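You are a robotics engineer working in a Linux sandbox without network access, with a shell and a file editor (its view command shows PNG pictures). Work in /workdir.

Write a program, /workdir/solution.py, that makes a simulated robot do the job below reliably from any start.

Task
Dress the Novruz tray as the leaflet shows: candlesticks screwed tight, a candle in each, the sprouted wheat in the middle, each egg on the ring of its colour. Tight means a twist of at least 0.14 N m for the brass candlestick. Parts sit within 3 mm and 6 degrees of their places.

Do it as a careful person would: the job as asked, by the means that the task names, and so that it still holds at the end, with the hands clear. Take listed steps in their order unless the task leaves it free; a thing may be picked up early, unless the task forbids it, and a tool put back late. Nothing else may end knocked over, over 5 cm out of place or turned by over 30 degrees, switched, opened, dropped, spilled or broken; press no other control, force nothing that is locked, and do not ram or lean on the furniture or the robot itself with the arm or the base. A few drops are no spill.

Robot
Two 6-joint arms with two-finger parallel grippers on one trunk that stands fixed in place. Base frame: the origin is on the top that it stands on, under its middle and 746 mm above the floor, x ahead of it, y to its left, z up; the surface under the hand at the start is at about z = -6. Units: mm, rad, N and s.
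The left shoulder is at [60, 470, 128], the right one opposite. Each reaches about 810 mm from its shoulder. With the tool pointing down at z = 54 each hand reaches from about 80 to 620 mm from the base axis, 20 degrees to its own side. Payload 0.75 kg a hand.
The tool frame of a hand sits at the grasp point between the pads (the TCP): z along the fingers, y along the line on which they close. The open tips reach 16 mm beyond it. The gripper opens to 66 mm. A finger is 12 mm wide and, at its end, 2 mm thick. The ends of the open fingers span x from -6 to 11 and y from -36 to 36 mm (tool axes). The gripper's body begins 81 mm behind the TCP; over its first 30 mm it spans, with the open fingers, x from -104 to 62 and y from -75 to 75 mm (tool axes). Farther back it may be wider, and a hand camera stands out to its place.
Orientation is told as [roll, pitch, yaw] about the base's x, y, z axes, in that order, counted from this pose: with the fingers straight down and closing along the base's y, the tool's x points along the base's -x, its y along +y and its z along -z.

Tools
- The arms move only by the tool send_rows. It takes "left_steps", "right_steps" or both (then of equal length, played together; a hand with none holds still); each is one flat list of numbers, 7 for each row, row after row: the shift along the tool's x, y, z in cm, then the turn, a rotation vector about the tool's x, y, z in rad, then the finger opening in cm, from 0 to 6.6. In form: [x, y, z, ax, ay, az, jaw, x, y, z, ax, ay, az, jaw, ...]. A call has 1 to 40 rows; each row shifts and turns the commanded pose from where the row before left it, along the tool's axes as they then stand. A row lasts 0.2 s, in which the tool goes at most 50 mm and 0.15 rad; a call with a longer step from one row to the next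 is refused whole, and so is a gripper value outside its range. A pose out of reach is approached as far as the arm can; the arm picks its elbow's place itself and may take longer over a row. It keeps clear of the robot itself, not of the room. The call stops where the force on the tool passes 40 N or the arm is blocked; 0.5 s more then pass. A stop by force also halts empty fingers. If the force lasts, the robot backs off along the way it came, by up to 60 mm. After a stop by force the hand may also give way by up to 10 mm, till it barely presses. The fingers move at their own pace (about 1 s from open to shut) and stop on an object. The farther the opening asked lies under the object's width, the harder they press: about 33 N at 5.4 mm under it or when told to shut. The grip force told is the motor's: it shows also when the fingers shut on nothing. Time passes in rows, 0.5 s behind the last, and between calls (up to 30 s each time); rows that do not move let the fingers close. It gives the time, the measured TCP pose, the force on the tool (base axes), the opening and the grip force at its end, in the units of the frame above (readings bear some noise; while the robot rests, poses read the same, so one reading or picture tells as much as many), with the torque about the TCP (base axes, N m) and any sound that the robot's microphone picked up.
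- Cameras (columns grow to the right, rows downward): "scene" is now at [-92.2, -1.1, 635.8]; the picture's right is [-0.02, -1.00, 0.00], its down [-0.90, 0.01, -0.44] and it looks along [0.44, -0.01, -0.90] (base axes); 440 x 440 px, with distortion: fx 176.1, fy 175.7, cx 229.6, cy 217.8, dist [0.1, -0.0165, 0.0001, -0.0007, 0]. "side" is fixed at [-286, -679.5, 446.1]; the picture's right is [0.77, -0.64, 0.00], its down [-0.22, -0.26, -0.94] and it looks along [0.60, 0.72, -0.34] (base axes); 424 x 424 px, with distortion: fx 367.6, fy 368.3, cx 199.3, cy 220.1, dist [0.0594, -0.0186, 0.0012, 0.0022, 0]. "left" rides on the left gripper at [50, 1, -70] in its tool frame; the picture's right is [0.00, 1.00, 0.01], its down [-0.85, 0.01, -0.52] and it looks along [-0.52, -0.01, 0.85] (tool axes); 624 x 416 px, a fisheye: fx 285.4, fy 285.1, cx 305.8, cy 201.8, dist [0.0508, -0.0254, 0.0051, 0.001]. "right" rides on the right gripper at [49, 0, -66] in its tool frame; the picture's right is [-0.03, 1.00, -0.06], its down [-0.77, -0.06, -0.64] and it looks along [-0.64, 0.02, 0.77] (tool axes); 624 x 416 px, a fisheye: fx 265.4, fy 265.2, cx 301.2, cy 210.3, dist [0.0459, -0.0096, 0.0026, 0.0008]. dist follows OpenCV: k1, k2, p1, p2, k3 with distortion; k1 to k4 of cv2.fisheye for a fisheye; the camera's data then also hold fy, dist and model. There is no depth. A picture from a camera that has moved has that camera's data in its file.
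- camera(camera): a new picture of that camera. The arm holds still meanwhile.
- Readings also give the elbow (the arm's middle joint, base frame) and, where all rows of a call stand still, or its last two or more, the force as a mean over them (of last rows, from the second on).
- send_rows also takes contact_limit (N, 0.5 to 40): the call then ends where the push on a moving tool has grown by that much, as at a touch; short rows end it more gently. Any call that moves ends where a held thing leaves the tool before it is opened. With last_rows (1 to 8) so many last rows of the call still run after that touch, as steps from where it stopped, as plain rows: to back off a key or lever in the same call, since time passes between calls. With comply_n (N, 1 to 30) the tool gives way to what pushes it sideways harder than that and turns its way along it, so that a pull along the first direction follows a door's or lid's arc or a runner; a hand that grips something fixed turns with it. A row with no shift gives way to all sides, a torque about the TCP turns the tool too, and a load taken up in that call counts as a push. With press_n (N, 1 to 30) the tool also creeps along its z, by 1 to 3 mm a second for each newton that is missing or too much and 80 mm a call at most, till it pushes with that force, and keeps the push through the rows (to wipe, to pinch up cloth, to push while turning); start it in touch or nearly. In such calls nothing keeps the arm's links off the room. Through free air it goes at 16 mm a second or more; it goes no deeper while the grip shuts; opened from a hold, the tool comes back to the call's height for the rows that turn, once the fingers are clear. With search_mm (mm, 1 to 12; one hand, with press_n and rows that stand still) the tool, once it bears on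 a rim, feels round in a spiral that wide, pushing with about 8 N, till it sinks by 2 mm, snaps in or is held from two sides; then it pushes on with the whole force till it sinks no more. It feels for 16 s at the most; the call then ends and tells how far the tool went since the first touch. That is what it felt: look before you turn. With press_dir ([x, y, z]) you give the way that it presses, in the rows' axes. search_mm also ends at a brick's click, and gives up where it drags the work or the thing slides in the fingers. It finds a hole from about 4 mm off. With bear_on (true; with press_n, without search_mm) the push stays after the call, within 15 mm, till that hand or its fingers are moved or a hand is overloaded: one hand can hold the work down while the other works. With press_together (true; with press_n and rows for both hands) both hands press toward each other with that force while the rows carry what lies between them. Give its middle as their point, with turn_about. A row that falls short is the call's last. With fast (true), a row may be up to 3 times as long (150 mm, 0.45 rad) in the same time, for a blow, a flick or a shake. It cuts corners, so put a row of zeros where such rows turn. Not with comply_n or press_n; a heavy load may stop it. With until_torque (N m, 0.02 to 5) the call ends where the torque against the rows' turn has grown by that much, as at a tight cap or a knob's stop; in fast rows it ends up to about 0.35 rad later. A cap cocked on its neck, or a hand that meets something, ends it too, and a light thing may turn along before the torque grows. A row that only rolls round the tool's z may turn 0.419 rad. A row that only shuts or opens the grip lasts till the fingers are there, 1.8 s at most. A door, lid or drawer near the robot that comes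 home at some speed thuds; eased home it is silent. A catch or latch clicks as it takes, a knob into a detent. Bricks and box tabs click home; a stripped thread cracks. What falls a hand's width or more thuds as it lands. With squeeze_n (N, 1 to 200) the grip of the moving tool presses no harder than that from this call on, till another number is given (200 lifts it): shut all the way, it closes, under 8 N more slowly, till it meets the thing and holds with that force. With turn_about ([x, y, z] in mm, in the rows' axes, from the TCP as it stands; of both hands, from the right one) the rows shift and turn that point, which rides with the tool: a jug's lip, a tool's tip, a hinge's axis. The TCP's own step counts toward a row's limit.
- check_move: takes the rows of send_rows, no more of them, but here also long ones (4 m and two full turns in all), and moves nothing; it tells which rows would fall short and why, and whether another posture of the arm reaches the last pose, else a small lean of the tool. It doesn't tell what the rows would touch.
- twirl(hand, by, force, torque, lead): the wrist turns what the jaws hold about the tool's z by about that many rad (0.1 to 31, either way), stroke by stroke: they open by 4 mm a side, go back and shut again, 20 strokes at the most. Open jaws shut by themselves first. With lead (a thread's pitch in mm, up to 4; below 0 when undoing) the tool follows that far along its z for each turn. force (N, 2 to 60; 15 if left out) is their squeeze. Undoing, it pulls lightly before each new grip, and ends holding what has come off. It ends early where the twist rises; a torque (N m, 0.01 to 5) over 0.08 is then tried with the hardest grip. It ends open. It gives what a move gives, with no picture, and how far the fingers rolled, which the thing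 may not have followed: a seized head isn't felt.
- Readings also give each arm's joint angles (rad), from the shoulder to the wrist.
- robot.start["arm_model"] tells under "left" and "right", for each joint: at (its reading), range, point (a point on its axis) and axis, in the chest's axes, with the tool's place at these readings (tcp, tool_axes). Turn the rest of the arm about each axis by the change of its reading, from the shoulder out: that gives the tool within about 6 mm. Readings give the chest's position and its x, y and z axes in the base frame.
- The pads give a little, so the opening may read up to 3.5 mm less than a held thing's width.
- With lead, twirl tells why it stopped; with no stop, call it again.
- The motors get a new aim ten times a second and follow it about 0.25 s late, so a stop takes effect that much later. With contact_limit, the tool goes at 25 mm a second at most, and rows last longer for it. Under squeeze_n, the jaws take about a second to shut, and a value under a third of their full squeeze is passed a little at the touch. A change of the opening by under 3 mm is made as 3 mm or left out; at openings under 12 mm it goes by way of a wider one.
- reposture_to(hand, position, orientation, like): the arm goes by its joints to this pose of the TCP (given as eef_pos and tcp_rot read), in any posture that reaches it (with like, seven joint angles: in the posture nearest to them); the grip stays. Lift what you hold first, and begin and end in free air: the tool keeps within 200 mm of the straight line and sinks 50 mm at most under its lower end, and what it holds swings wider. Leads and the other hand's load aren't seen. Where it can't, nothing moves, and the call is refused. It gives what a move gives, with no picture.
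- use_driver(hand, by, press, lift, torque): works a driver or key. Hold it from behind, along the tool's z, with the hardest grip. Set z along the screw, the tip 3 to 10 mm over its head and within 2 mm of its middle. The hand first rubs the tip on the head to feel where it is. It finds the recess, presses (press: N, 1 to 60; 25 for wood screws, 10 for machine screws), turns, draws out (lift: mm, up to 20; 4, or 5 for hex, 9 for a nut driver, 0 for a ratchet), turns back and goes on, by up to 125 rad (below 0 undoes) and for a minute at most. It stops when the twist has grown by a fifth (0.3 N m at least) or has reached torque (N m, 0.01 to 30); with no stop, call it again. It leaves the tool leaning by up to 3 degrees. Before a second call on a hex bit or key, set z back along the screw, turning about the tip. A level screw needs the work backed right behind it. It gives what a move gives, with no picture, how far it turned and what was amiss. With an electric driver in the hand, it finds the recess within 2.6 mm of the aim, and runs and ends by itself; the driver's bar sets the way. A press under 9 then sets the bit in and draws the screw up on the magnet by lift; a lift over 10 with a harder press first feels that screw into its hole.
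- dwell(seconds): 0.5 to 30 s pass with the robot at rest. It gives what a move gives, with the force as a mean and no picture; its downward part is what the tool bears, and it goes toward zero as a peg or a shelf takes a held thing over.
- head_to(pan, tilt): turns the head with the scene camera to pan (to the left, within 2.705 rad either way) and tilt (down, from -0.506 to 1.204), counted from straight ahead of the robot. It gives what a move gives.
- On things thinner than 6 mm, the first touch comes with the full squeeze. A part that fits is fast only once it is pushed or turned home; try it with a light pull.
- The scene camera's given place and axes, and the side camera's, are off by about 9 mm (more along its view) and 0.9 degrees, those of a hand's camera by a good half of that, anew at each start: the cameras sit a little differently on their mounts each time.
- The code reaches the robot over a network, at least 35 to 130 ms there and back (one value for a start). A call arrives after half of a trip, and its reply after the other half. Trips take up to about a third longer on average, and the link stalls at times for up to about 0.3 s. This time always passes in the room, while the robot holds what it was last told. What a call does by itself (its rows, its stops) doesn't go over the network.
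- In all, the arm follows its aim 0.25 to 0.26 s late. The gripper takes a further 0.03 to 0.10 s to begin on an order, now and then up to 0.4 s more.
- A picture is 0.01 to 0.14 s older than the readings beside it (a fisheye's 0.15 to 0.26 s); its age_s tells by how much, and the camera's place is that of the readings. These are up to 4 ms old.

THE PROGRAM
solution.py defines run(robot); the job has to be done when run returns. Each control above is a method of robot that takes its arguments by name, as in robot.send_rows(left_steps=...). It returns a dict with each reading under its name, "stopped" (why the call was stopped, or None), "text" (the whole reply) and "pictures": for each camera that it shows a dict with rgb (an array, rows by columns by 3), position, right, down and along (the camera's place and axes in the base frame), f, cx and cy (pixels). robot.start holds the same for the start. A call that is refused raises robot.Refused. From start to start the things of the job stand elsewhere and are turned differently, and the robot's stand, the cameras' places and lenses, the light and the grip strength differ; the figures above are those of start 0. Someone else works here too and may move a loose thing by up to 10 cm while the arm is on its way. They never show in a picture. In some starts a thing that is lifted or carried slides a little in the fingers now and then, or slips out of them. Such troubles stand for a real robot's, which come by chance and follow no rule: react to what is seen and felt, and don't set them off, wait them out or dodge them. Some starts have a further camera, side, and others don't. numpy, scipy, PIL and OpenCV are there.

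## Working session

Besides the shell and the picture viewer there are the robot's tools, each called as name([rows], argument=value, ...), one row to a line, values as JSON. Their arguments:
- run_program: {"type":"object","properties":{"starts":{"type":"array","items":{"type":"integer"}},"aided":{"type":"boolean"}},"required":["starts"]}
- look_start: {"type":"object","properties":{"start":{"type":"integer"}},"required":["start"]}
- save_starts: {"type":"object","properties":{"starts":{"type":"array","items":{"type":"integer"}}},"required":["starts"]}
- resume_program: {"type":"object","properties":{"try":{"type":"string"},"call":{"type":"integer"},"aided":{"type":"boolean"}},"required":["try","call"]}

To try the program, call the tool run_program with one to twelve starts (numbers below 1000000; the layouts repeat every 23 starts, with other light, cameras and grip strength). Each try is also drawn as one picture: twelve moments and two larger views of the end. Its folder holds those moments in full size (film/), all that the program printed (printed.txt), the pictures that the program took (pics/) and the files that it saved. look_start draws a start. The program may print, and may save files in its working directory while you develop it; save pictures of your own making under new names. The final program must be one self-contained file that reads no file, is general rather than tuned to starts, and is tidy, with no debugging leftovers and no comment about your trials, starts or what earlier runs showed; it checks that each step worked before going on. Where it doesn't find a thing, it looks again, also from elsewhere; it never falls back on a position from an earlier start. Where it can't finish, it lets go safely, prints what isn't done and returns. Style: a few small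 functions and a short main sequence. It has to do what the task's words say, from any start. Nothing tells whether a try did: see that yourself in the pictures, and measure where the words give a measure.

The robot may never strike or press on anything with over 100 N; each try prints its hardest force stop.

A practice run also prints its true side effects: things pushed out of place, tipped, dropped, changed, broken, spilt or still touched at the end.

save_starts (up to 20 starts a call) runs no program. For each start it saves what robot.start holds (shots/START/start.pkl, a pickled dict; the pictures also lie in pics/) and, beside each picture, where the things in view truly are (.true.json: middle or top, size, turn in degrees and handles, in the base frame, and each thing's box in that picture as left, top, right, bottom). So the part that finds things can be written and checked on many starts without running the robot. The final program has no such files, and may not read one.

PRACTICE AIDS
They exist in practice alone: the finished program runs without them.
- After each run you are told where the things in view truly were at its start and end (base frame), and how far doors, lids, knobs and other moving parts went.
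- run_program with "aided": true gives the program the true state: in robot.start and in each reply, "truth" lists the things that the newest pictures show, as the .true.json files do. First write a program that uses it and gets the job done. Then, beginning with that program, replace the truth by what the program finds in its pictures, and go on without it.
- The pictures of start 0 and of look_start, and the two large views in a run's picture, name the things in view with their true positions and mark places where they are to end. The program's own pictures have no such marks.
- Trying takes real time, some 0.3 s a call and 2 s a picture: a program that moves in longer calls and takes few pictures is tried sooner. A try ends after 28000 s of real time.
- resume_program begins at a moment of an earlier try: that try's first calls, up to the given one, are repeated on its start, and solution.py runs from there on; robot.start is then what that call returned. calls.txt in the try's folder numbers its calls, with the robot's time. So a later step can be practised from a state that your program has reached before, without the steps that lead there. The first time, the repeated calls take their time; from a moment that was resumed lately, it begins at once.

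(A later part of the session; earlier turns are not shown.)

```bash
cd /workdir && cat src/40_arm.py src/45_moving.py src/50_calib.py
```

```text
# ---------------------------------------------------------------- arms

UPPER_ARM, FOREARM, HAND = 305.94, 300.0, 199.7
GAZE = np.array([-0.55, 0, 0.835])  # from a hand's camera to its pads
JOINT_LOW = np.array([-2.9, -0.9, 0.36, -2.0, 0.3, -2.9])
JOINT_HIGH = np.array([2.9, 1.36, 2.75, 2.0, 2.1, 2.9])
# How far the joint zeros, the arm's stand and the camera's mount may be off.
ERROR_SPREAD = np.r_[np.radians([1.5, 1, 1.2, 3, 2, 1.5]), [0.5, 0.5, 0.01, 3, 3, 0.3], [0.3, 0.3, 0.3, 4, 4, 4]]


def forward(shoulder, q):
    """Tool poses for joint angles (waist, upper arm, elbow, forearm roll, wrist pitch, wrist roll)."""
    upper = Rotation.from_euler("ZY", q[..., :2])
    fore = upper * Rotation.from_rotvec(q[..., 2:3] * Y)
    tool = fore * Rotation.from_euler("ZYZ", q[..., 3:])
    return pose(tool.as_matrix(), shoulder + UPPER_ARM * upper.apply(Z) + FOREARM * fore.apply(Z) + HAND * tool.apply(Z))


def inverse(shoulder, T, bend=0.0):
    """Joint angles for tool poses; where one is out of reach, the elbow's angle is bend."""
    x, y, z = np.moveaxis(T[..., :3, 3] - HAND * T[..., :3, 2] - shoulder, -1, 0)
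    cosine = (x * x + y * y + z * z - UPPER_ARM ** 2 - FOREARM ** 2) / (2 * UPPER_ARM * FOREARM)
    elbow = np.arccos(np.clip(cosine, -1, np.cos(bend)))
    waist = np.arctan2(y, x)
    upper = np.arctan2(np.hypot(x, y), z) - np.arctan2(FOREARM * np.sin(elbow), UPPER_ARM + FOREARM * np.cos(elbow))
    M = Rotation.from_euler("ZY", np.stack([waist, upper + elbow], -1)).inv().as_matrix() @ T[..., :3, :3]
    return np.stack([waist, upper, elbow, np.arctan2(M[..., 1, 2], M[..., 0, 2]),
                     np.arccos(np.clip(M[..., 2, 2], -1, 1)), np.arctan2(M[..., 2, 1], -M[..., 2, 0])], -1)


def in_range(q):
    return np.all((q > JOINT_LOW) & (q < JOINT_HIGH), -1)


def finger_points(gap):
    """Points on either finger, in the tool frame."""
    sections = [(-22, 24, 33), (-26, 33, 33), (-21, 25, 29), (-8, 14, 10), (-2, 8.5, 2)]
    heights = [16, 12, 7, 1, -6, -15, -26, -38, -50, -65]
    finger = np.vstack([grid([low, (low + high) / 2, high], gap / 2 + np.linspace(0, thick, 2 + int(thick / 20)), [z])
                        for z, (low, high, thick) in zip(heights, blend(heights, [-81, -50, -38, 0, 16], sections))])
    return finger, finger * [1, -1, 1]


@functools.lru_cache(40)
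def hand_points(gap):
    """Points on the whole hand, in the tool frame."""
    rail = grid([-30, -15, 0, 15, 30], np.linspace(-75, 75, 11), [-81, -107])
    bracket = np.vstack([grid([x], [-23, 0, 23], [z]) for x, z in
                         [(-46, -90), (-61, -90), (-76, -90), (-92, -90), (-112, -100), (-122, -122), (-95, -150)]])
    wrist = revolve(grid([42], np.linspace(-230, -125, 6)), 12)
    return np.vstack([*finger_points(gap), rail, bracket, grid([38, 50, 62], [-8, 8], [-70, -93]), wrist])


def lead(q, way):
    """How far the aim of the soft, sticky joints has to run ahead of q while they move that way."""
    far = (UPPER_ARM * np.sin(q[..., 1:2]) + FOREARM * np.sin(q[..., 1:2] + q[..., 2:3]) - 250) / 290
    sag = [0, -8, -7, 1, -1, 0] + far * [0, -14.5, 0, 0, 0, 0]
    friction = [5.3, 5, 4.3, 3, 2.7, 2.5] + far.clip(0) * [0, 9.5, 0, 0, 0, 0]
    return (sag + way * friction) / 1000


class Arm:
    """One arm. Joint angles q are as the motors read them; poses are true ones, by way of the calibration."""

    def __init__(self, robot, side):
        self.robot, self.side, self.sign = robot, side, 1 if side == "left" else -1
        self.shoulder = np.add(robot.start["chest position"], robot.start["arm_model"][side]["point"][1])
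        self.errors = np.zeros(len(ERROR_SPREAD))
        self.read(robot.start)
        self.aim, self.adrift, self.jaw, self.load = self.q, True, 66.0, np.zeros((0, 3))
        self.way, self.trim = np.ones(6), np.zeros(6)
        self.mount = inv(forward(self.shoulder, self.q)) @ View(robot.start["pictures"][side]).pose

    def read(self, reply):
        R = Rotation.from_euler("xyz", reply[self.side + "_tcp_rot"]).as_matrix() @ DOWN
        self.q = inverse(self.shoulder, pose(R, reply[self.side + "_eef_pos"]))
        self.gap, self.readings = reply[self.side + "_finger_gap"], list(reply[self.side + "_joint angles"])
        return reply

    def base(self):
        foot = self.shoulder * [1, 1, 0]
        return shift(foot) @ nudge(self.errors[6:12]) @ shift(-foot)

    def tool(self, q=None):
        return self.base() @ forward(self.shoulder, (self.q if q is None else q) + self.errors[:6])

    def joints(self, T):
        return inverse(self.shoulder, inv(self.base()) @ T, 0.34 + self.errors[2]) - self.errors[:6]

    def camera(self):
        return self.mount @ nudge(self.errors[12:])

    def outline(self, q, gap):
        """Points on the hand, its load and the forearm, for rows of joint angles."""
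        T = self.tool(q)
        along = Rotation.from_euler("ZY", np.c_[q[:, 0], q[:, 1] + q[:, 2]]).as_matrix()
        forearm = apply(pose(along, T[:, :3, 3] - HAND * T[:, :3, 2]), grid([28], [-28, 0, 28], np.arange(-180, 0, 20)))
        return np.concatenate([apply(T, np.vstack([hand_points(gap), self.load])), forearm], 1)

    def look(self):
        """A picture by the hand's camera, taken once the arm has come to rest."""
        for _ in range(4):
            view = View(self.robot.camera(camera=self.side)["pictures"][self.side])
            before, self.q = self.q, inverse(self.shoulder, view.pose @ inv(self.mount))
            dbg('creep', (self.q - before) * 1000)
            if abs(self.q - before).max() < 0.003:
                break
        view.arm, view.q, view.pose = self, self.q, self.tool() @ self.camera()
        return view

    def past_fingers(self, view):
        return view.without(apply(self.tool(), finger) for finger in finger_points(self.gap))

    def aimed(self, eye, target, heading, lean):
        """Tool poses that put the camera at eye and show target lean rad off the fingers' direction."""
        R = rot(np.multiply.outer(heading, Z)) @ DOWN
        R = swing(R @ [-np.sin(lean), 0, np.cos(lean)], unit(target - eye)) @ R
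        return pose(R, eye - R @ self.camera()[:3, 3])

    def line(self, q, step):
        """Joint angles along a straight shift of the tool from q, as far as the joints allow."""
        q = self.joints(shift(np.linspace(0, step, 3 + int(norm(step) / 25))) @ self.tool(q))
        return q.clip(JOINT_LOW - 0.04, JOINT_HIGH + 0.04)

    def rows(self, path, pace, rest):
        """Rows for send_rows that ease the arm along a path of joint angles, pace mm a row at most."""
        aims = [self.aim]
        for a, b in zip([self.q, *path], path):
            self.way = np.where(abs(b - a) > 0.0015, np.sign(b - a), self.way)
            q = np.linspace(a, b, 30)
            aims += list(q + lead(q, self.way) + self.trim)
        T = forward(self.shoulder, np.array(aims))
        steps = inv(T[:-1]) @ T[1:]
        run = np.r_[0, np.cumsum(np.maximum(norm(steps[:, :3, 3]) / pace, norm(rotvec(steps[:, :3, :3])) * 330 / pace))]
        speeds = np.array([0.2])
        while speeds.sum() < run[-1]:
            ramp = np.minimum(0.2 + 0.4 * np.arange(len(speeds) + 1), 1)
            speeds = np.minimum(ramp, ramp[::-1])
        T = forward(self.shoulder, blend(np.r_[0, np.cumsum(speeds) / speeds.sum(), [1] * rest] * run[-1], run, aims))
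        steps = inv(T[:-1]) @ T[1:]
        self.aim = aims[-1]
        return np.c_[steps[:, :3, 3] / 10, rotvec(steps[:, :3, :3]), np.full(len(steps), self.jaw / 10)]

    def call(self, control, **arguments):
        """Use one of the robot's controls; gives what stopped it, if anything."""
        try:
            reply = self.read(control(**arguments))
        except self.robot.Refused as refusal:
            return str(refusal)
        return reply["stopped"] or next((name for name in reply if "out of reach" in name), None)

    def send(self, rows, **options):
        return self.call(self.robot.send_rows, **{self.side + "_steps": np.ravel(rows).tolist()}, **options)

    def follow(self, path, pace=46, rest=0):
        rows = self.rows(path, pace, rest)
        for first in range(0, len(rows), 40):
            trouble = self.send(rows[first:first + 40])
            if trouble:
                self.aim, self.adrift = self.q, True
                raise Setback(trouble)
        dbg('LEAD', self.side, len(rows), *np.round(np.r_[self.q, self.aim - self.q, path[-1] - self.q] * 1000, 1), *self.way)

    def anchor(self):
        """Make sure of the commanded pose again, after calls that shift it by themselves."""
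        T = forward(self.shoulder, self.aim)
        orientation = Rotation.from_matrix(T[:3, :3] @ DOWN).as_euler("xyz")
        self.adrift = self.call(self.robot.reposture_to, hand=self.side, position=T[:3, 3].tolist(),
                                orientation=orientation.tolist(), like=self.readings)

    def ease(self, *poses, pace=7):
        """Take the tool slowly through poses near by."""
        path = self.joints(np.array(poses))
        if abs(path - self.q).max() > 0.8 or norm((self.tool(path) - poses)[:, :3, 3]).max() > 1:
            raise Setback("the pose is out of reach")
        self.follow(path, pace)

    def settle(self, T, point=Z, tolerance=np.inf):
        """Ease the tool to T through free air, correcting till a point that rides with it lies within tolerance."""
        for attempt in range(5):
            self.ease(T)
            self.trim = np.clip(self.trim + 0.6 * (self.joints(T) - self.q), -0.025, 0.025)
            miss = apply(self.tool(), point) - apply(T, point)
            dbg('settle', miss, (self.q - self.joints(T)) * 1000)
            if norm(miss * [1, 1, 0.4]) < tolerance * (1 + 0.2 * attempt):
                break

    def stay(self):
        """Aim at where the arm is, so that it leans on nothing."""
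        self.way = np.zeros(6)
        self.follow([self.q])

    def roll(self, by, torque):
        """Turn the wrist, slowly, till the twist has grown by torque; tells whether it has."""
        stopped = self.send([[0, 0, 0, 0, 0, by / 40, self.jaw / 10]] * 40, until_torque=torque)
        self.aim = self.q if stopped else self.aim + [0, 0, 0, 0, 0, by]
        self.adrift = self.adrift or stopped
        dbg('roll', by, self.q[5], self.gap, REC.last)
        if stopped and "torque" not in stopped:
            raise Setback(stopped)
        return bool(stopped)

    def grip(self, jaw, squeeze=200):
        self.jaw = jaw
        self.send([[0, 0, 0, 0, 0, 0, jaw / 10]] * 3, squeeze_n=squeeze)
        dbg('grip', jaw, self.gap)


# ---------------------------------------------------------------- moving clear of things


class Relief:
    """A height map of all that stands on the table."""

    CELL, CORNER, CELLS = 2.0, np.array([-200, -760]), (500, 760)
    MARGINS = np.float32([-6, -2, 0, 2, 4, 6, 10, 16, 28])

    def __init__(self, points, floor):
        top = np.full(self.CELLS, floor, np.float32)
        np.maximum.at(top, self.cells(points), points[:, 2])
        self.top = cv2.morphologyEx(top, cv2.MORPH_CLOSE, np.ones((3, 3)))
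        layers = []
        for margin in self.MARGINS:
            span = np.arange(-abs(margin), abs(margin) + 1, self.CELL)
            disc = np.uint8(np.hypot(span, span[:, None]) <= abs(margin) + 0.5)
            layers.append((cv2.dilate if margin > 0 else cv2.erode)(self.top, disc))
        self.layers = np.stack(layers, -1)

    def cells(self, points):
        index = np.clip(np.int32((points[..., :2] - self.CORNER) / self.CELL + 0.5), 0, np.subtract(self.CELLS, 1))
        return index[..., 0], index[..., 1]

    def clearance(self, points):
        return np.minimum(np.float32(points[..., 2:]) - self.layers[self.cells(points)], self.MARGINS).max(-1)

    def risk(self, arm, q, gap, room=28):
        """How near the arm comes to things: 0 with room at the fingertips and more further up, 1 at a touch."""
        points = arm.outline(q, gap)
        wanted = np.minimum(room + 0.16 * norm(points[0] - apply(arm.tool(q[0]), 16 * Z)), 28)
        return (1 - np.maximum(self.clearance(points), -12) / wanted).max(1).clip(0)

    def screened(self, eyes, target):
        """The share of the target's surroundings that is hidden from each eye."""
        ends = target + 15 * level(around(5))[:, None] + 8 * Z
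        rays = ends + unit(eyes[:, None, None] - ends) * np.arange(20, 260, 8)[:, None]
        return (rays[..., 2] < self.top[self.cells(rays)]).any(2).mean(1)


def travel(arm, goal, relief, rest=0):
    """Go to joint angles by the shortest way that keeps clear: up, across and down."""
    heights, routes = (0, 30, 70, 130, 220), []
    ups, downs = ([arm.line(q, height * Z) for height in heights] for q in (arm.q, goal))
    share = np.linspace(0, 1, 8 + int(abs(goal - arm.q).max() * 14))[:, None]
    for (rise, up), (fall, down), arch in itertools.product(zip(heights, ups), zip(heights, downs), (0, 0.3)):
        across = up[-1] + share * (down[-1] - up[-1]) + arch * np.sin(np.pi * share) * [0, -1, 0.5, 0, 0, 0]
        path = np.vstack([up[1:], across[1:-1], down[::-1]])
        if not rise + fall or (abs(np.diff(path, axis=0)).max() < 0.6 and path[:, 4].min() > 0.2):
            routes.append(((rise + fall) / 100 + 3 * arch, across, path))
    best = (np.inf,)
    for length, across, path in sorted(routes, key=lambda route: route[0]):
        if length < best[0]:
            best = min(best, (length + 12 * relief.risk(arm, across, arm.gap).max(), path), key=lambda route: route[0])
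    dbg('travel', best[0])
    arm.trim *= np.exp(-3 * abs(goal - arm.q).max())
    arm.follow(best[1], rest=rest)
    if arm.adrift and relief.risk(arm, arm.q[None], arm.gap)[0] == 0 and arm.tool()[2, 3] > 110:
        arm.anchor()
        arm.trim *= 0


def vantage(arm, target, distance, relief, screens, taken, axis):
    """Joint angles for a clear picture of target, unlike the views already taken and not along an axis."""
    zenith, azimuth, stretch, heading = grid([0.1, 0.3, 0.5, 0.75], around(8), [1, 1.25, 1.6], around(12)).T
    ways = np.sin(zenith)[:, None] * level(azimuth) + np.cos(zenith)[:, None] * Z
    eyes = target + ways * distance * stretch[:, None]
    q = arm.joints(arm.aimed(eyes, target, heading, 0.25))
    cost = 0.5 * abs(q - arm.q).max(1) + 3 * zenith ** 2 + 2 * stretch + 100 * ~in_range(q)
    cost += 8 * np.maximum(abs(ways @ axis) - 0.7, 0) / 0.3
    for view in taken:
        cost += 5 * np.maximum(0.65 - angle(ways, view.pose[:3, 3] - target), 0)
    best = np.argsort(cost)[:400]
    cost = cost[best] + 8 * relief.risk(arm, q[best], arm.gap) + 4 * screens.screened(eyes[best], target)
    return q[best[cost.argmin()]]


# ---------------------------------------------------------------- calibration

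# Camera places: share of the way from shoulder to tray, offset forward, height, turn of the hand.
TRAY_VIEWS = [(0.44, 130, 260, 1.0), (0.84, -60, 320, 0.8), (0.89, -70, 200, 0.8), (0.67, 120, 330, -0.2),
              (0.93, 60, 190, -0.5), (0.97, 100, 200, -1.8), (0.45, 130, 270, -1.9), (0.45, -30, 320, -0.6)]


def calibrate(arms, sightings, tray):
    """Find the errors of both arms, and the tray's pose and size, from edge matches of the tray."""
    count = len(ERROR_SPREAD)

    def adopt(x):
        arms[0].errors, arms[1].errors = x[:count], x[count:2 * count]
        for match in sightings:
            match.view.pose = match.view.arm.tool(match.view.q) @ match.view.arm.camera()
        return tray @ nudge([0, 0, *x[-5:-1]]) @ np.diag([1 + x[-1]] * 3 + [1])

    def misses(x):
        T = adopt(x)
        return np.concatenate([match.misses(T) for match in sightings])

    x, spread = np.zeros(2 * count + 5), np.r_[ERROR_SPREAD, ERROR_SPREAD, 5, 20, 20, 8, 0.1]
    for noise in (8, 2, 0.5):
        x = solve(misses, x, spread, noise, 2)
    return adopt(x), np.array([np.median(abs(match.misses(adopt(x)))) for match in sightings])


def sight_tray(arm, tray, relief):
    """Picture the tray from all round."""
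    middle, sightings = tray[:3, 3], []
    way = (middle - arm.shoulder) * [1, 1, 0]
    for share, ahead, height, turn in TRAY_VIEWS:
        eyes = (arm.shoulder * [1, 1, 0] + unit(way) * share * min(norm(way), 540)
                + np.cross(Z, unit(way)) * arm.sign * ahead + height * Z + np.outer(range(5), [-25, 0, 20]))
        q = arm.joints(arm.aimed(eyes, middle, np.full(5, np.arctan2(way[1], way[0]) + arm.sign * turn), 0.3))
        for q in q[in_range(q) & (relief.risk(arm, q, arm.gap) == 0)][:1]:
            travel(arm, q, relief, rest=1)
            view = arm.past_fingers(arm.look())
            seen, support = fit_tray([view], spot_tray(view, middle, 200))
            dbg('sight', support)
            if support > 0.5:
                sightings.append(view.match(TRAY, seen, 1.5))
    return sightings
```

```bash
cd /workdir && cat src/60_table.py src/70_plan.py
```

```text
# ---------------------------------------------------------------- the table and what lies on it


class Thing:
    """A thing on the table; its pose carries its scale, and is None while it is not known."""

    def __init__(self, name, model, colour=None):
        self.name, self.model, self.colour, self.pose, self.placed = name, model, colour, None, False
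        self.loose = model is STICK

    def cloud(self):
        return apply(self.pose, self.model.cloud)


def pillar(x, y, radius, height):
    points = grid(*[np.arange(-radius, radius + 1, 3)] * 2, [height])
    return points[norm(points[:, :2]) <= radius] + [x, y, 0]


ROBOT = np.vstack([pillar(0, 0, 30, 700), pillar(0, 0, 58, 25), pillar(60, 470, 75, 400), pillar(60, -470, 75, 400),
                   grid(np.arange(-150, 178, 3), np.r_[-578:-362:3, 364:580:3], [14])])


class Table:
    """The arms and all that is known of the table."""

    def __init__(self, robot):
        self.robot, self.arms = robot, [Arm(robot, side) for side in ("left", "right")]
        self.tray, self.leaflet = Thing("tray", TRAY), Thing("leaflet", LEAFLET)
        self.stand, self.board = Thing("egg stand", STAND), Thing("candle board", BOARD)
        self.sticks = [Thing("candlestick", STICK, "brass") for _ in STUDS]
        self.candles = [Thing("candle", CANDLE, "red") for _ in STUDS]
        self.eggs = [Thing(colour + " egg", EGG, colour) for colour in RINGS]
        self.wheat = Thing("sprouted wheat", POT, "grass")
        self.things = [*self.eggs, self.wheat, *self.candles, *self.sticks]
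        self.clutter, self.views = grid(np.arange(100, 520, 3), np.arange(-500, 500, 3), [135]), []
        self.active = self.arms[0]

    def others(self, thing):
        return [other for other in self.things if other is not thing and other.pose is not None]

    def relief(self, without=None):
        fixtures = [fixture for fixture in (self.tray, self.leaflet, self.stand, self.board) if fixture.pose is not None]
        return Relief(np.vstack([ROBOT, self.clutter, *map(Thing.cloud, fixtures + self.others(without))]), self.tray.pose[2, 3])

    def unhidden(self, view, thing, point):
        """The view without the other things that stand nearer to its camera than a point."""
        eye = view.pose[:3, 3]
        return view.without(other.cloud()[::5] for other in self.others(thing) if norm(other.pose[:3, 3] - eye) < norm(point - eye))

    def floor(self, x, y):
        """A place on the table top, as a pose with the things' scale."""
        return pose(size(self.tray.pose) * np.eye(3), [x, y, self.tray.pose[2, 3]])

    def park(self, arm):
        home = arm.joints(pose(DOWN, [300, arm.sign * 480, 240]))
        if abs(home - arm.q).max() > 0.15:
            travel(arm, home, self.relief())

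    def use(self, arm):
        """Make room for one arm."""
        self.park(self.arms[arm is self.arms[0]])
        self.active = arm
        return arm

    def picture(self, target, distance, taken=(), thing=None):
        near = norm((target - self.active.shoulder)[:2]) < 600
        arm, relief = self.use(self.active if near else self.arms[int(target[1] < 0)]), self.relief()
        screens, axis = (self.relief(thing), unit(thing.pose[:3, 2])) if thing else (relief, 0 * Z)
        travel(arm, vantage(arm, target, distance, relief, screens, taken, axis), relief, rest=1)
        return arm.past_fingers(arm.look())

    def on_tray(self, T):
        return norm(apply(inv(self.tray.pose), T[:3, 3])[:2]) < TRAY_RADIUS - 10

    def tray_as_seen(self, views):
        """The tray's pose as it shows in views from close by, with their small errors."""
        views = [view.without(thing.cloud()[::5] for thing in self.others(None)) for view in views]
        T, support = fit_tray(views, self.tray.pose, SLIGHT)
        dbg('tray', (T - self.tray.pose)[:3, 3], support); shot(self.tray, T, views)
        if support < 0.25 or norm((T - self.tray.pose)[:3, 3]) > 8:
            raise Setback("the tray is not where it was")
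        return T


def find_tray(table):
    """Look for the tray from above; what stands on it goes with it."""
    before, views = table.tray.pose, []
    for _ in range(4):
        views.append(table.picture(before[:3, 3], 290, views))
        found = []
        for T in (before, spot_tray(views[-1], before[:3, 3], 240, [size(before)])):
            load = [apply(T @ inv(before), thing.cloud()[::5]) for thing in table.things if thing.placed]
            found.append(fit_tray([views[-1].without(load)], T, FLAT))
        T, support = max(found, key=SECOND)
        dbg('find_tray', (T - before)[:3, 3], [round(float(s), 2) for _, s in found]); shot(table.tray, T, views[-1:])
        if support > 0.5:
            for thing in table.others(None):
                if table.on_tray(thing.pose):
                    thing.pose = T @ inv(before) @ thing.pose
            table.tray.pose = T
            return
    raise Setback("the tray is nowhere to be seen")


def find_fixture(fixture, views, floor, extent, headings, spread=FLAT):
    groups = distinct(spot(fixture.model, None, views, floor, extent, headings, 4.0), 6, 4)
    fits = [fit(fixture.model, T, best_views(views, T[:3, 3] * [1, 1, 0], 4), (8, 6, 4, 3, 2, 2), spread)
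            for group in groups for _, T in group]
    fixture.pose, support = max(fits, key=SECOND, default=(fixture.pose, 0))
    dbg(fixture.name, support, fixture.pose[:3, 3])


def find_cloth(table):
    """Points on the heaps of clothes, which rise from their borders."""
    xs, ys, z = np.arange(60, 700, 3.0), np.arange(-740, 740, 3.0), table.tray.pose[2, 3]
    heaps = False
    for colour in ("blue", "yellow"):
        patches = np.uint8(evidence(table.views, colour, xs, ys, z + 15)[2] > 0.45)
        heaps |= ndimage.binary_dilation(broad(patches, 3), iterations=2, mask=patches)
    height = np.minimum(4 * ndimage.distance_transform_edt(heaps), 85).ravel()
    return (grid(xs, ys, [z]) + height[:, None] * Z)[height > 0]


def rate(table, thing, T, support, views):
    """How likely a fit is the thing: by its edges, by its colour and by not being sunk in the table or tray."""
    sunk = table.tray.pose[2, 3] + TRAY_FLOOR * table.on_tray(T) - apply(T, thing.model.cloud)[:, 2].min()
    return support * min(1, 2 * tinted(thing.model, thing.colour, T, views)) * np.interp(sunk, [4, 10], [1, 0.3])


def candidates(table, thing, views, floor, extent, places):
    """Poses that a thing may have, each with a rating up to 1; best first."""
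    taken = cKDTree(np.vstack([apply(other.pose, 0.5 * other.model.cloud[::9]) for other in table.others(thing)] + [ROBOT[:1]]))
    found = spot(thing.model, thing.colour, views, floor, extent, around(24), 2.0)
    rated = []
    for group in distinct([entry for entry in found if taken.query(entry[1][:3, 3])[0] > 14], places, 5):
        near = best_views(views, group[0][1][:3, 3], 4)
        T, _ = max((fit(thing.model, T, near, (6, 4, 3), freedom(thing, T)) for _, T in group), key=SECOND)
        T, support = fit(thing.model, T, near, (4, 3, 2), freedom(thing, T))
        rated.append((T, rate(table, thing, T, support, near)))
    return sorted(rated, key=SECOND, reverse=True)


def freedom(thing, T):
    """Things with a flat foot stand straight, if they stand."""
    return UPRIGHT if thing.model is not EGG and tilt(T) < 0.5 else LOOSE


def survey(table):
    """Picture the whole table, and note the fixtures, the clothes and every thing that shows clearly."""
    table.views = []
    for arm in table.arms:
        for x, y in [(130, 420), (290, 420), (450, 400), (450, 220), (330, 40), (290, 220), (130, 160)]:
            table.views.append(table.picture(np.array([x, arm.sign * y, 0]), 340))
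    whole = table.floor(310, 0), (320, 600)
    find_fixture(table.stand, table.views, *whole, around(72)[:18])
    find_fixture(table.board, table.views, *whole, around(72))
    table.clutter = find_cloth(table)
    for thing in table.things:
        if thing.pose is None:
            found = candidates(table, thing, table.views, *whole, 8)
            thing.pose = next((T for T, rating in found if rating > 0.4), None)
            dbg('survey', thing.name, [(T[:3, 3].round().tolist(), round(float(r), 2)) for T, r in found[:3]], truly(table, thing))


def inspect(table, thing, T):
    """Look closely for a thing where it should have the pose T; gives the views if it is there or near."""
    views = []
    for _ in range(3):
        expected, thing.pose = T[:3, 3], T
        for _ in range(2):
            view = table.picture(expected, 150 + thing.model.parts[0].top, views[-1:], thing)
            views = [*views[-1:], table.unhidden(view, thing, expected)]
        T, support = polish(thing.model, T, views)
        if rate(table, thing, T, support, views) < 0.6:
            found = candidates(table, thing, views, table.floor(*expected[:2]), (150, 150), 3)
            T, support = max([(T, support)] + [polish(thing.model, start, views) for start, _ in found[:2]],
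                             key=lambda entry: rate(table, thing, *entry, views))
        rating = rate(table, thing, T, support, views)
        dbg('inspect', thing.name, T[:3, 3], tilt(T), support, rating, truly(table, thing, T))
        shot(thing, T, views)
        sideways = min(abs(unit(view.pose[:3, 3] - T[:3, 3]) @ unit(T[:3, 2])) for view in views) < 0.85
        if rating > 0.45 and sideways and norm(T[:3, 3] - expected) < 45:
            thing.pose = T
            return views
        if rating < 0.25:
            break
    thing.pose = None
    return []


def locate(table, thing):
    """Find a thing's exact pose: where it was last seen, or else anywhere on the table."""
    views = thing.pose is not None and inspect(table, thing, thing.pose)
    if views:
        return views
    for fresh in (False, True):
        if fresh:
            survey(table)
        for T, rating in candidates(table, thing, table.views, table.floor(310, 0), (320, 600), 8)[:3]:
            views = rating > 0.25 and inspect(table, thing, T)
            if views:
                return views
    raise Setback("it is nowhere to be seen")


def get_bearings(table):
    """Find the tray and the leaflet, calibrate both arms on the tray and survey the table."""
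    view = View(table.robot.start["pictures"]["scene"])
    table.tray.pose = spot_tray(view, [290, 20, -5], 280)
    table.clutter = table.clutter[abs(table.clutter[:, 1] - table.tray.pose[1, 3]) > 170]
    behind = shift([table.tray.pose[0, 3] + 350, 40, -5]), (220, 480), np.radians(np.arange(-15, 16, 3))
    find_fixture(table.leaflet, [view], *behind, (1, 1, 5, 25, 25, 12))
    table.leaflet.pose = shift(-25 * X) @ table.leaflet.pose
    table.park(table.arms[0])
    sightings = sum((sight_tray(table.use(arm), table.tray.pose, table.relief()) for arm in table.arms[::-1]), [])
    table.tray.pose, misses = calibrate(table.arms, sightings, table.tray.pose)
    dbg('calibrated', table.tray.pose[:3, 3], size(table.tray.pose) * 270, misses)
    table.park(table.arms[0])
    view = View(table.robot.camera(camera="scene")["pictures"]["scene"])
    seen = spot_tray(view, table.tray.pose[:3, 3], 200)
    view.pose[:3, :3] = swing(*(T[:3, 3] - view.pose[:3, 3] for T in (seen, table.tray.pose))) @ view.pose[:3, :3]
    find_fixture(table.leaflet, [view], *behind, (1, 1, 5, 25, 25, 12))
    survey(table)
    leaflet = pose(swing(table.leaflet.pose[:3, 2], Z) @ table.leaflet.pose[:3, :3], [*table.leaflet.pose[:2, 3], table.tray.pose[2, 3] + 265])
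    table.leaflet.pose, support = fit(LEAFLET, leaflet, table.views, (10, 8, 6, 4, 3), FLAT)
    dbg('leaflet', support, truly(table, table.leaflet, table.leaflet.pose @ shift([-45, 0, -132.5])))


# ---------------------------------------------------------------- planning grasps and regrasps

# Heights on the axis at which a thing is held, its width there, how much wider the fingers open, the place on
# the pads, the squeeze, and how deep the thing goes into its seat.
Hold = collections.namedtuple("Hold", "heights width spare pad squeeze depth")
HOLDS = {EGG: Hold([-2.5], 44, 12, (2.5, 0, 8), 12, 0), STICK: Hold([19], 28, 14, (0.5, 0, 7), 200, 4.5),
         POT: Hold([-17], 56, 14, (2.5, 0, 8), 15, 9.5), CANDLE: Hold([5, 30], 19, 20, (2.5, 0, 9), 20, 21)}
LEANS, TURNS = np.radians(np.arange(-180, 180, 9)), around(36)


def opening(thing):
    return min(HOLDS[thing.model].width * size(thing.pose) + HOLDS[thing.model].spare, 66)


def grasps(thing):
    """Tool poses in the thing's frame that hold it across its axis; a lean of zero comes from its top."""
    hold = HOLDS[thing.model]
    height, lean = grid(hold.heights, LEANS).T
    return pose(rot(np.outer(lean, Y)) @ DOWN, np.outer(height * size(thing.pose), Z)) @ shift(np.negative(hold.pad))


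def retreat(tool):
    """The way up along which a thing slides out from between the fingers."""
    return unit(Z - tool[..., :3, 1] * tool[..., 2:3, 1])


def options(arm, T, holds, gap, relief, failed=()):
    """The tool poses, and their costs, for each hold turned about the axis of a thing at T."""
    tools = rigid(T) @ pose(rot(np.outer(TURNS, Z)), np.zeros(3)) @ holds[:, None]
    costs = np.full(tools.shape[:2], np.inf)
    able = (tools[..., 2, 2] < -0.33) & (abs(tools[..., 2, 1]) < 0.55)
    for back in (0, 30):
        if able.any():
            able[able] = in_range(arm.joints(shift(back * retreat(tools[able])) @ tools[able]))
    if able.any():
        chosen = tools[able]
        q = arm.joints(chosen)
        risk = np.maximum(relief.risk(arm, q, gap, 6), relief.risk(arm, arm.joints(shift(30 * retreat(chosen)) @ chosen), gap, 6))
        cramp = np.exp(-np.minimum(q - JOINT_LOW, JOINT_HIGH - q).min(1) / 0.1)
        gaze = chosen[:, :3, :3] @ GAZE
        blind = 4 * np.maximum(abs(gaze @ unit(T[:3, 2])) - 0.8, 0) + np.maximum(gaze[:, 2] + 0.3, 0)
        costs[able] = (blind + 3 * risk ** 3 + 10 * np.maximum(risk - 1, 0) + cramp + 0.4 * (1 + chosen[:, 2, 2]) + 2 * chosen[:, 2, 1] ** 2
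                       + 0.03 * abs(q[:, 5]) + sum(np.exp(-np.sum((chosen - tool)[:, :3, :3] ** 2, (1, 2)) * 4) for tool in failed))
    return tools, costs


def rests(table, thing, goal, relief):
    """Poses in which a thing can be set down for a new grip, with their costs."""
    scale, middle = size(thing.pose), (thing.pose[:3, 3] + goal[:3, 3]) / 2
    spots = grid(np.arange(100, 430, 40), np.arange(-440, 441, 40), [0])
    cells = relief.cells(spots[:, None] + circles([(1, 0), (18, 0)]))
    high, low = relief.layers[cells][..., -1].max(1), relief.layers[cells][..., 0].min(1)
    flat = (high - low < 1) & (high < table.tray.pose[2, 3] + 10) & (norm(spots - table.tray.pose[:3, 3]) > TRAY_RADIUS)
    spots = (spots + high[:, None] * Z)[flat]
    spots = spots[np.argsort(norm(spots - middle))][:40]
    lying = {EGG: (100, 21.4), STICK: (81, 19.6), POT: (95, 27), CANDLE: (90, 9.6)}[thing.model]
    poses = [(pose(scale * rot(heading * Z) @ rot(np.radians(lying[0]) * Y), spot + scale * lying[1] * Z), 1.0)
             for spot in spots[::5] for heading in around(8)]
    if thing.model is EGG:
        seats = apply(table.stand.pose, NESTS + (12 + EGG_SEAT) * Z)
        seats = [seat for seat in seats if relief.clearance(seat + circles([(15, -8)])).min() > 6]
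    else:
        centre = apply(table.tray.pose, TRAY_FLOOR * Z)
        free = thing.model is not POT and relief.clearance(centre + 25 * Z) > 10
        seats = np.vstack([spots] + [centre] * int(free)) - scale * thing.model.parts[0].foot * Z
    return poses + [(pose(scale * np.eye(3), seat), 0.0) for seat in seats]


def plan(table, thing, goal, failed):
    """The first transfer of the cheapest series that brings a thing to its goal: arm, tool pose and where to."""
    relief, holds, gap = table.relief(thing), grasps(thing), opening(thing)

    def cheapest(T):
        return np.concatenate([options(arm, T, holds, gap, relief)[1].min(1) for arm in table.arms])

    tools, costs = map(np.concatenate, zip(*[options(arm, thing.pose, holds, gap, relief, failed) for arm in table.arms]))
    stops, arrive = [goal], cheapest(goal)[None]
    if (costs.min(1) + arrive).min() > 1.6:
        poses, fees = zip(*rests(table, thing, goal, relief))
        there = np.array([cheapest(T) for T in poses])
        fees = 1.2 + np.array(fees) + [(norm(T[:3, 3] - thing.pose[:3, 3]) + norm(T[:3, 3] - goal[:3, 3])) / 2000 for T in poses]
        for _ in range(3):
            arrive = np.vstack([arrive[0], there + (fees + (there + arrive.min(0)).min(1))[:, None]])
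        stops += poses
    totals = costs.min(1) + arrive
    stop, hold = np.unravel_index(totals.argmin(), totals.shape)
    if totals.min() > 60:
        raise Setback("there is no way to take hold of it")
    dbg('plan', thing.name, table.arms[hold // len(holds)].side, 'lean', np.degrees(LEANS[hold % len(LEANS)]), 'pick', costs[hold].min(), 'total', totals.min(), 'to', stop and stops[stop][:3, 3], tilt(stops[stop]))
    return table.arms[hold // len(holds)], tools[hold, costs[hold].argmin()], stops[stop]
```

```bash
cd /workdir && cat src/80_hands.py src/90_main.py dev/rec.py dev/sum.py dev/ed.py
```

```text
# ---------------------------------------------------------------- picking up and setting down


def aligned(T, like):
    """The pose T of a round thing, turned about its axis to be as like another pose as can be."""
    return pose(swing(like[:3, 2], T[:3, 2]) @ like[:3, :3], T[:3, 3])


def check_grip(thing, arm):
    if abs(arm.gap + 0.5 - HOLDS[thing.model].width * size(thing.pose)) > 6:
        raise Setback("it is not held as meant")


def grip(thing, arm):
    arm.grip(0, HOLDS[thing.model].squeeze)
    check_grip(thing, arm)


def in_hand(arm, thing, held):
    """Look at the held thing; gives its pose in the tool's frame, and the view."""
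    check_grip(thing, arm)
    view = arm.look()
    T, support = polish(thing.model, arm.tool() @ held, [view])
    dbg('held', (inv(arm.tool()) @ T - held)[:3, 3], np.degrees(angle(T[:3, 2], (arm.tool() @ held)[:3, 2])), support, 'tilt', tilt(T), truly(None, thing, T))
    shot(thing, T, [view])
    if support < 0.3:
        raise Setback("it does not show between the fingers")
    thing.pose = aligned(T, arm.tool() @ held)
    return inv(arm.tool()) @ thing.pose, view


def pick(table, thing, arm, tool):
    """Grasp a thing and lift it; gives its pose in the tool's frame."""
    hold, arm.jaw = HOLDS[thing.model], opening(thing)
    travel(table.use(arm), arm.joints(shift(30 * retreat(tool)) @ tool), table.relief(), rest=1)
    view = arm.look()
    T, support = polish(thing.model, thing.pose, [view])
    dbg('hover', (T - thing.pose)[:3, 3], np.degrees(angle(T[:3, 2], thing.pose[:3, 2])), support, truly(table, thing, T))
    shot(thing, T, [view])
    if support < 0.3 or tinted(thing.model, thing.colour, T, [view]) < 0.25:
        raise Setback("it has been moved")
    tool, thing.pose = aligned(T, thing.pose) @ inv(thing.pose) @ tool, aligned(T, thing.pose)
    arm.settle(shift(20 * retreat(tool)) @ tool, np.array(hold.pad), 2.0)
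    arm.settle(shift(7 * retreat(tool)) @ tool)
    arm.settle(tool, np.array(hold.pad), 1.2)
    arm.grasp, held = arm.tool(), inv(arm.tool()) @ thing.pose
    grip(thing, arm)
    held[1, 3] = 0
    arm.follow(arm.line(arm.q, 40 * Z), pace=20)
    return in_hand(arm, thing, held)[0]


def carry(table, thing, arm, held, target):
    """Bring the held thing to a little above the pose target; gives that pose, turned as it is held."""
    relief = table.relief(thing)
    tools, costs = (part[0] for part in options(arm, target, inv(rigid(held))[None], opening(thing), relief))
    q = arm.joints(shift((HOLDS[thing.model].depth + 20) * Z) @ tools)
    best = np.argmin(costs + 0.05 * abs(q - arm.q).max(1))
    dbg('carry', costs[best], q[best])
    if costs[best] > 30:
        raise Setback("it cannot be set down as it is held")
    arm.load = apply(held, thing.model.cloud[::11])
    travel(arm, q[best], relief, rest=1)
    return tools[best] @ held


def release(thing, arm):
    arm.load = arm.load[:0]
    arm.stay()
    arm.grip(opening(thing))
    arm.follow(arm.line(arm.q, 30 * retreat(arm.tool())), pace=10)


def put(table, thing, arm, held, target, depth):
    """Set the held thing down at the pose target, in a seat that deep; on the seat's rim it is wiggled, then aimed anew."""
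    target = carry(table, thing, arm, held, target)
    place, foot, entry = apply(inv(table.tray.pose), target[:3, 3]), thing.model.parts[0].foot * Z, min(depth, 7)

    def tool(height):
        return shift(height * Z) @ aligned(target, thing.pose) @ inv(held)

    def height_seen():
        nonlocal held
        held, view = in_hand(arm, thing, held)
        if table.on_tray(target):
            target[:3, 3] = apply(table.tray_as_seen([arm.past_fingers(view)]), place)
        dbg('  rel', apply(thing.pose, foot) - apply(target, foot), offby(table, thing, place))
        return thing.pose[2, 3] - target[2, 3]

    def entered():
        return not depth or height_seen() < depth - entry / 2

    height_seen()
    for _ in range(5):
        arm.settle(tool(depth + 10), apply(held, foot), 2)
        height_seen()
        arm.settle(tool(depth + 6.5))
        arm.settle(tool(depth + 3), apply(held, foot), 0.6)
        touch = tool(depth - entry - 1)
        arm.ease(touch, pace=4)
        if entered():
            break
        arm.ease(*shift(1.3 * level(np.arange(6) * np.pi / 2.5)) @ touch, touch, pace=3)
        if entered():
            break
        arm.follow(arm.line(arm.q, 8 * Z), pace=7)
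    else:
        raise Setback("it does not go into its seat")
    if depth > entry:
        arm.ease(tool(-2), pace=4)
    height_seen()
    release(thing, arm)


def transfer(table, thing, arm, tool, target, depth):
    """Move a thing to the pose target; if that goes wrong while it is held, put it back."""
    origin = thing.pose
    try:
        put(table, thing, arm, pick(table, thing, arm, tool), target, depth)
    except Setback:
        if not arm.jaw and arm.gap > 8:
            travel(arm, arm.joints(shift(30 * Z) @ arm.grasp), table.relief(thing))
            arm.settle(shift(25 * Z) @ arm.grasp, Z, 1)
            arm.ease(arm.grasp)
            thing.pose = origin
        elif not arm.jaw:
            thing.pose = pose(origin[:3, :3], [*arm.tool()[:2, 3], origin[2, 3]])
        release(thing, arm)
        raise


def widest_stroke(table, stick):
    """The arm, tool pose and angle of the longest free turn of a hand on an upright candlestick."""
    relief, rolls, strokes = table.relief(stick), np.arange(-2.7, 2.71, 0.1), []
    for arm in table.arms:
        q = np.tile(arm.joints(rigid(stick.pose) @ grasps(stick)[LEANS == 0][0]), (len(rolls), 1))
        q[:, 5] = rolls
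        runs, count = ndimage.label(in_range(q) & (relief.risk(arm, q, opening(stick), 6) < 0.6))
        strokes += [(arm, arm.tool(q[run][0]), np.ptp(rolls[run])) for run, in ndimage.find_objects(runs, count)]
    if not strokes:
        raise Setback("there is no room to turn it")
    return max(strokes, key=lambda stroke: stroke[2] - norm(stroke[1][:3, 3] - stroke[0].shoulder) / 100)


def tighten(table, stick, place):
    """Screw a candlestick down on its stud stroke by stroke, and pull it tight with a last slow turn."""
    stick.pose = table.tray.pose @ shift(place)
    arm, tool, stroke = widest_stroke(table, stick)
    arm.jaw, resisted = opening(stick), False
    travel(table.use(arm), arm.joints(shift(30 * Z) @ tool), table.relief())
    arm.settle(shift(20 * Z) @ tool, Z, 2)
    reach = tool[:3, 3] - stick.pose[:3, 3]
    for _ in range(6 + int(30 / stroke)):
        view = arm.look()
        seat = table.tray_as_seen([arm.past_fingers(view)]) @ shift(place - THREAD * Z)
        stick.pose, support = fit(STICK, shift((stick.pose - seat)[2, 3] * Z) @ seat, [view], (10, 7, 5, 3, 2, 2), (0.02, 0.02, 0.001, 0.1, 0.1, 5))
        height = stick.pose[2, 3] - seat[2, 3]
        dbg('stroke', (stick.pose - seat)[:3, 3], support, truly(table, stick)); shot(stick, stick.pose, [view])
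        if support < 0.3:
            raise Setback("it has come off its stud")
        arm.settle(pose(tool[:3, :3], stick.pose[:3, 3] + reach), Z, 0.8)
        grip(stick, arm)
        last = resisted and height < 1.5
        resisted = arm.roll(0.6, TIGHT) if last else arm.roll(stroke, 0.07)
        arm.stay()
        arm.grip(opening(stick))
        if last and resisted:
            stick.loose = False
            return arm.follow(arm.line(arm.q, 30 * Z), pace=10)
        arm.follow([np.r_[arm.q[:5], arm.joints(tool)[5]]])
    raise Setback("it does not get tight")


# ---------------------------------------------------------------- the job


def sits(table, thing, place, views):
    """Whether the views show a thing upright in its place on the tray."""
    if norm(apply(inv(table.tray.pose), thing.pose[:3, 3]) - place) > 20:
        return False
    off = apply(inv(table.tray_as_seen(views)), thing.pose[:3, 3]) - place
    dbg('RESULT', thing.name, off, tilt(thing.pose), offby(table, thing, place))
    aside, above, lean = {STICK: (10, 10, 10), POT: (4, 3, 5), EGG: (3, 4, 4.5), CANDLE: (6, 4, 6)}[thing.model]
    return norm(off[:2]) < aside and off[2] < above and tilt(thing.pose) < lean


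def bring(table, thing, place):
    """Bring a thing to its place on the tray and see that it sits there."""
    failed = []
    for attempt in range(10):
        checkpoint(table)
        try:
            if attempt:
                find_tray(table)
            thing.placed = sits(table, thing, place, locate(table, thing))
            if not thing.placed:
                goal = table.tray.pose @ shift(place)
                arm, tool, stop = plan(table, thing, goal, failed)
                failed.append(tool)
                transfer(table, thing, arm, tool, stop, HOLDS[thing.model].depth * size(goal) * (stop is goal))
                failed.pop()
            elif thing.loose:
                tighten(table, thing, place)
            else:
                return True
        except Setback as setback:
            dbg('SETBACK', thing.name, setback)
            for hand in table.arms:
                if not hand.jaw:
                    release(thing, hand)
    return False


def leaflet_steps(table):
    """The things and their places on the tray, in the leaflet's order."""
    def leftward(place):
        return apply(table.tray.pose, np.array(place))[1]

    studs = sorted(STUDS, key=leftward, reverse=True)
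    eggs = sorted(table.eggs, key=lambda egg: leftward(RINGS[egg.colour]))
    return ([(stick, stud + (STUD_SEAT + THREAD + 27.5) * Z) for stick, stud in zip(table.sticks, studs)]
            + [(table.wheat, (TRAY_FLOOR + 50) * Z)]
            + [(egg, RINGS[egg.colour] + (RING_TOP + EGG_SEAT) * Z) for egg in eggs]
            + [(candle, stud + (STUD_SEAT + 33.8 + 62.8) * Z) for candle, stud in zip(table.candles, studs)])


def run(robot):
    table = Table(robot)
    get_bearings(table)
    work(table)


def work(table):
    for thing, place in leaflet_steps(table):
        if (thing.loose or not thing.placed) and not bring(table, thing, place):
            break


import pickle, time as _time, traceback, os, json, io
class Recorder:
    def __init__(s,robot):
        s.r=robot; s.start=robot.start; s.Refused=robot.Refused; s.f=open('log.pkl','wb'); s.n=0; s.truth=robot.start.get('truth'); s.t=0; s.tray=None; s.last=''; s.table=None
        s.dump('start',{},robot.start)
    def dump(s,name,kw,rep):
        if isinstance(rep,dict):
            s.tray=next((t for t in rep.get('truth',[]) if 'tray' in t['name']),s.tray)
            rep=dict(rep); rep['pictures']={k:dict(p,rgb=cv2.imencode('.png',p['rgb'])[1].tobytes()) for k,p in rep.get('pictures',{}).items()}
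        pickle.dump((name,kw,rep),s.f); s.f.flush()
    def __getattr__(s,name):
        def call(**kw):
            s.n+=1
            try: rep=getattr(s.r,name)(**kw)
            except s.Refused as e: s.dump(name,kw,str(e)); dbg('REFUSED',name,e); raise
            s.last={x:v for x,v in rep.items() if not x.startswith(('left_','right_','chest','head','left j','right j','stopped in')) and x not in('text','time','truth','pictures','arm_model') and v}
            s.truth=rep.get('truth',s.truth); s.t=rep.get('time',s.t); s.dump(name,kw,rep); return rep
        return call
_run=run
def dbg(*a):
    with open('lead.txt' if a[0] in('LEAD','creep') else 'dbg.txt','a') as f, np.printoptions(precision=1,suppress=True,linewidth=200): print(f'[{REC.n} {REC.t:.0f}s]',*[round(float(x),2) if isinstance(x,(float,np.floating)) else x for x in a],file=f)
def truly(table,thing,T=None):
    table=REC.table=table or REC.table; T=thing.pose if T is None else T
    if REC.tray is None or T is None: return ''
    tr=REC.tray; G=rigid(table.tray.pose)@inv(pose(rot(Z*np.radians(tr['yaw'])),[*tr['centre'][:2],tr['foot_top_z'][0]]))
    c=[t for t in REC.truth if set(thing.name.split())<=set(t['name'].split()) and 'size' in t]
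    if not c: return '<?>'
    t=min(c,key=lambda t:norm(t['centre']-T[:3,3])); return '<err %.1f %.1f %.1f tilt %s>'%(*(T[:3,3]-apply(G,np.array(t['centre']))),t['tilt'])
def offby(table,thing,place):
    if REC.tray is None: return ''
    tr=REC.tray; P=apply(pose(size(table.tray.pose)*rot(Z*np.radians(tr['yaw'])),[*tr['centre'][:2],(tr['foot_top_z'][0]+tr['centre'][2]+tr['foot_top_z'][1])/3-10*size(table.tray.pose)]),place)
    c=[t for t in REC.truth if set(thing.name.split())<=set(t['name'].split()) and 'size' in t]
    if not c: return '<?>'
    t=min(c,key=lambda t:norm(t['centre']-thing.pose[:3,3])); return '<true %.1f %.1f %.1f tilt %s>'%(*(t['centre']-P),t['tilt'])
class Enough(BaseException): pass
def shot(thing,T,views):
    with open('shots.pkl','ab') as f: pickle.dump((REC.n,thing.name,T,[(v.call,v.pose,v.arm.tool(v.q)) for v in views]),f)
_vi=View.__init__
def _vinit(s,p): _vi(s,p); s.call=REC.n
View.__init__=_vinit
def _things(t): return [t.tray,t.leaflet,t.stand,t.board,*t.things]
def checkpoint(t):
    if REC.t>float(open('/workdir/dev/limit.txt').read()) or open('dbg.txt').read().count('SETBACK')>5: raise Enough
    REC.table=t
    st=dict(arms=[{k:v for k,v in a.__dict__.items() if k!='robot'} for a in t.arms],things=[{k:v for k,v in a.__dict__.items() if k!='model'} for a in _things(t)],clutter=np.float32(t.clutter),views=[(getattr(v,'dir',os.getcwd()),v.call,v.pose) for v in t.views],tray=REC.tray)
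    pickle.dump(st,open(f'ck{REC.n}.pkl','wb')); dbg('CK')
def restore(path,robot):
    import sys; sys.path.insert(0,'/workdir/dev'); import util
    st=pickle.load(open(path,'rb')); logs={d:util.readlog(d) for d in {v[0] for v in st['views']}}
    robot.start=util.start(0); t=Table(robot); robot.tray=st['tray']
    for a,d in zip(t.arms+_things(t),st['arms']+st['things']): a.__dict__.update(d)
    t.clutter=st['clutter']
    for d,c,P in st['views']:
        v=View(list(logs[d][c][2]['pictures'].values())[0]); v.pose=P; v.dir=d; v.call=c; t.views.append(v)
    return t
def run(robot):
    global REC
    REC=Recorder(robot); t=_time.process_time()
    try:
        if robot.start.get('time',1)>0:
            path=open('/workdir/dev/resume.txt').read().strip(); table=restore(path,REC); n=int(path.split('ck')[-1][:-4])
            for _ in range(n): REC.dump('skip',{},'')
            REC.n=n; dbg('resumed'); work(table)
        else: _run(REC)
    except Enough: dbg('CUT')
    import resource; dbg('cpu',_time.process_time()-t,'MB',resource.getrusage(0).ru_maxrss//1024)
"usage: sum.py RUN [starts] -> short story of each try"
import sys,glob,re
for d in sorted(glob.glob(f'/workdir/runs/{int(sys.argv[1]):03d}_start*'),key=lambda d:int(d.split('start')[-1])):
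    s=d.split('start')[-1]
    if sys.argv[2:] and s not in sys.argv[2:]: continue
    o=f'== {s} (L{int(s)%23})'; last=None
    for l in open(d+'/dbg.txt'):
        m=re.match(r'\[(\d+) (\d+)s\] (\w+) ?(.*)',l)
        if not m: continue
        n,t,k,r=m.groups()
        if k=='inspect':
            name=r.split(' [')[0]
            if name!=last: o+=f'\n {name}@{n}:'; last=name
        elif k=='plan': m=re.search(r'(left|right) lean (\S+)\.0 pick (\S+) total (\S+) to (.)',r); o+=f' {m[1][0].upper()}{m[2]}({float(m[4]):.1f}){"" if m[5]=="0" else ">rest"}'
        elif k=='SETBACK': o+=f' [!{n} {r.replace(last or "#","").strip()[:75]}]'
        elif k=='RESULT': m=re.search(r'\] (\S+) <true (.*) tilt (\d+)',r); o+=f' ={float(m[1]):.0f}/{m[3]}°' if m else ' =?'
        elif k=='roll': o+=' T' if 'torque' in r and r.startswith('0.6') else '|' if 'torque' in r else '~'
        elif k in('CUT','cpu','REFUSED'): o+=f' <{k} {t}s {r[:60]}>'
        elif k=='egg' and last: o+=' SURVEY'
    print(o)
def sub(path, old, new):
    path='/workdir/'+path; s=open(path).read()
    assert s.count(old)==1, (path, s.count(old), old[:60])
    open(path,'w').write(s.replace(old,new))
def between(path, start, end, new):
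    path='/workdir/'+path; s=open(path).read(); a=s.index(start); b=s.index(end,a) if end else len(s)
    open(path,'w').write(s[:a]+new+s[b:])
```

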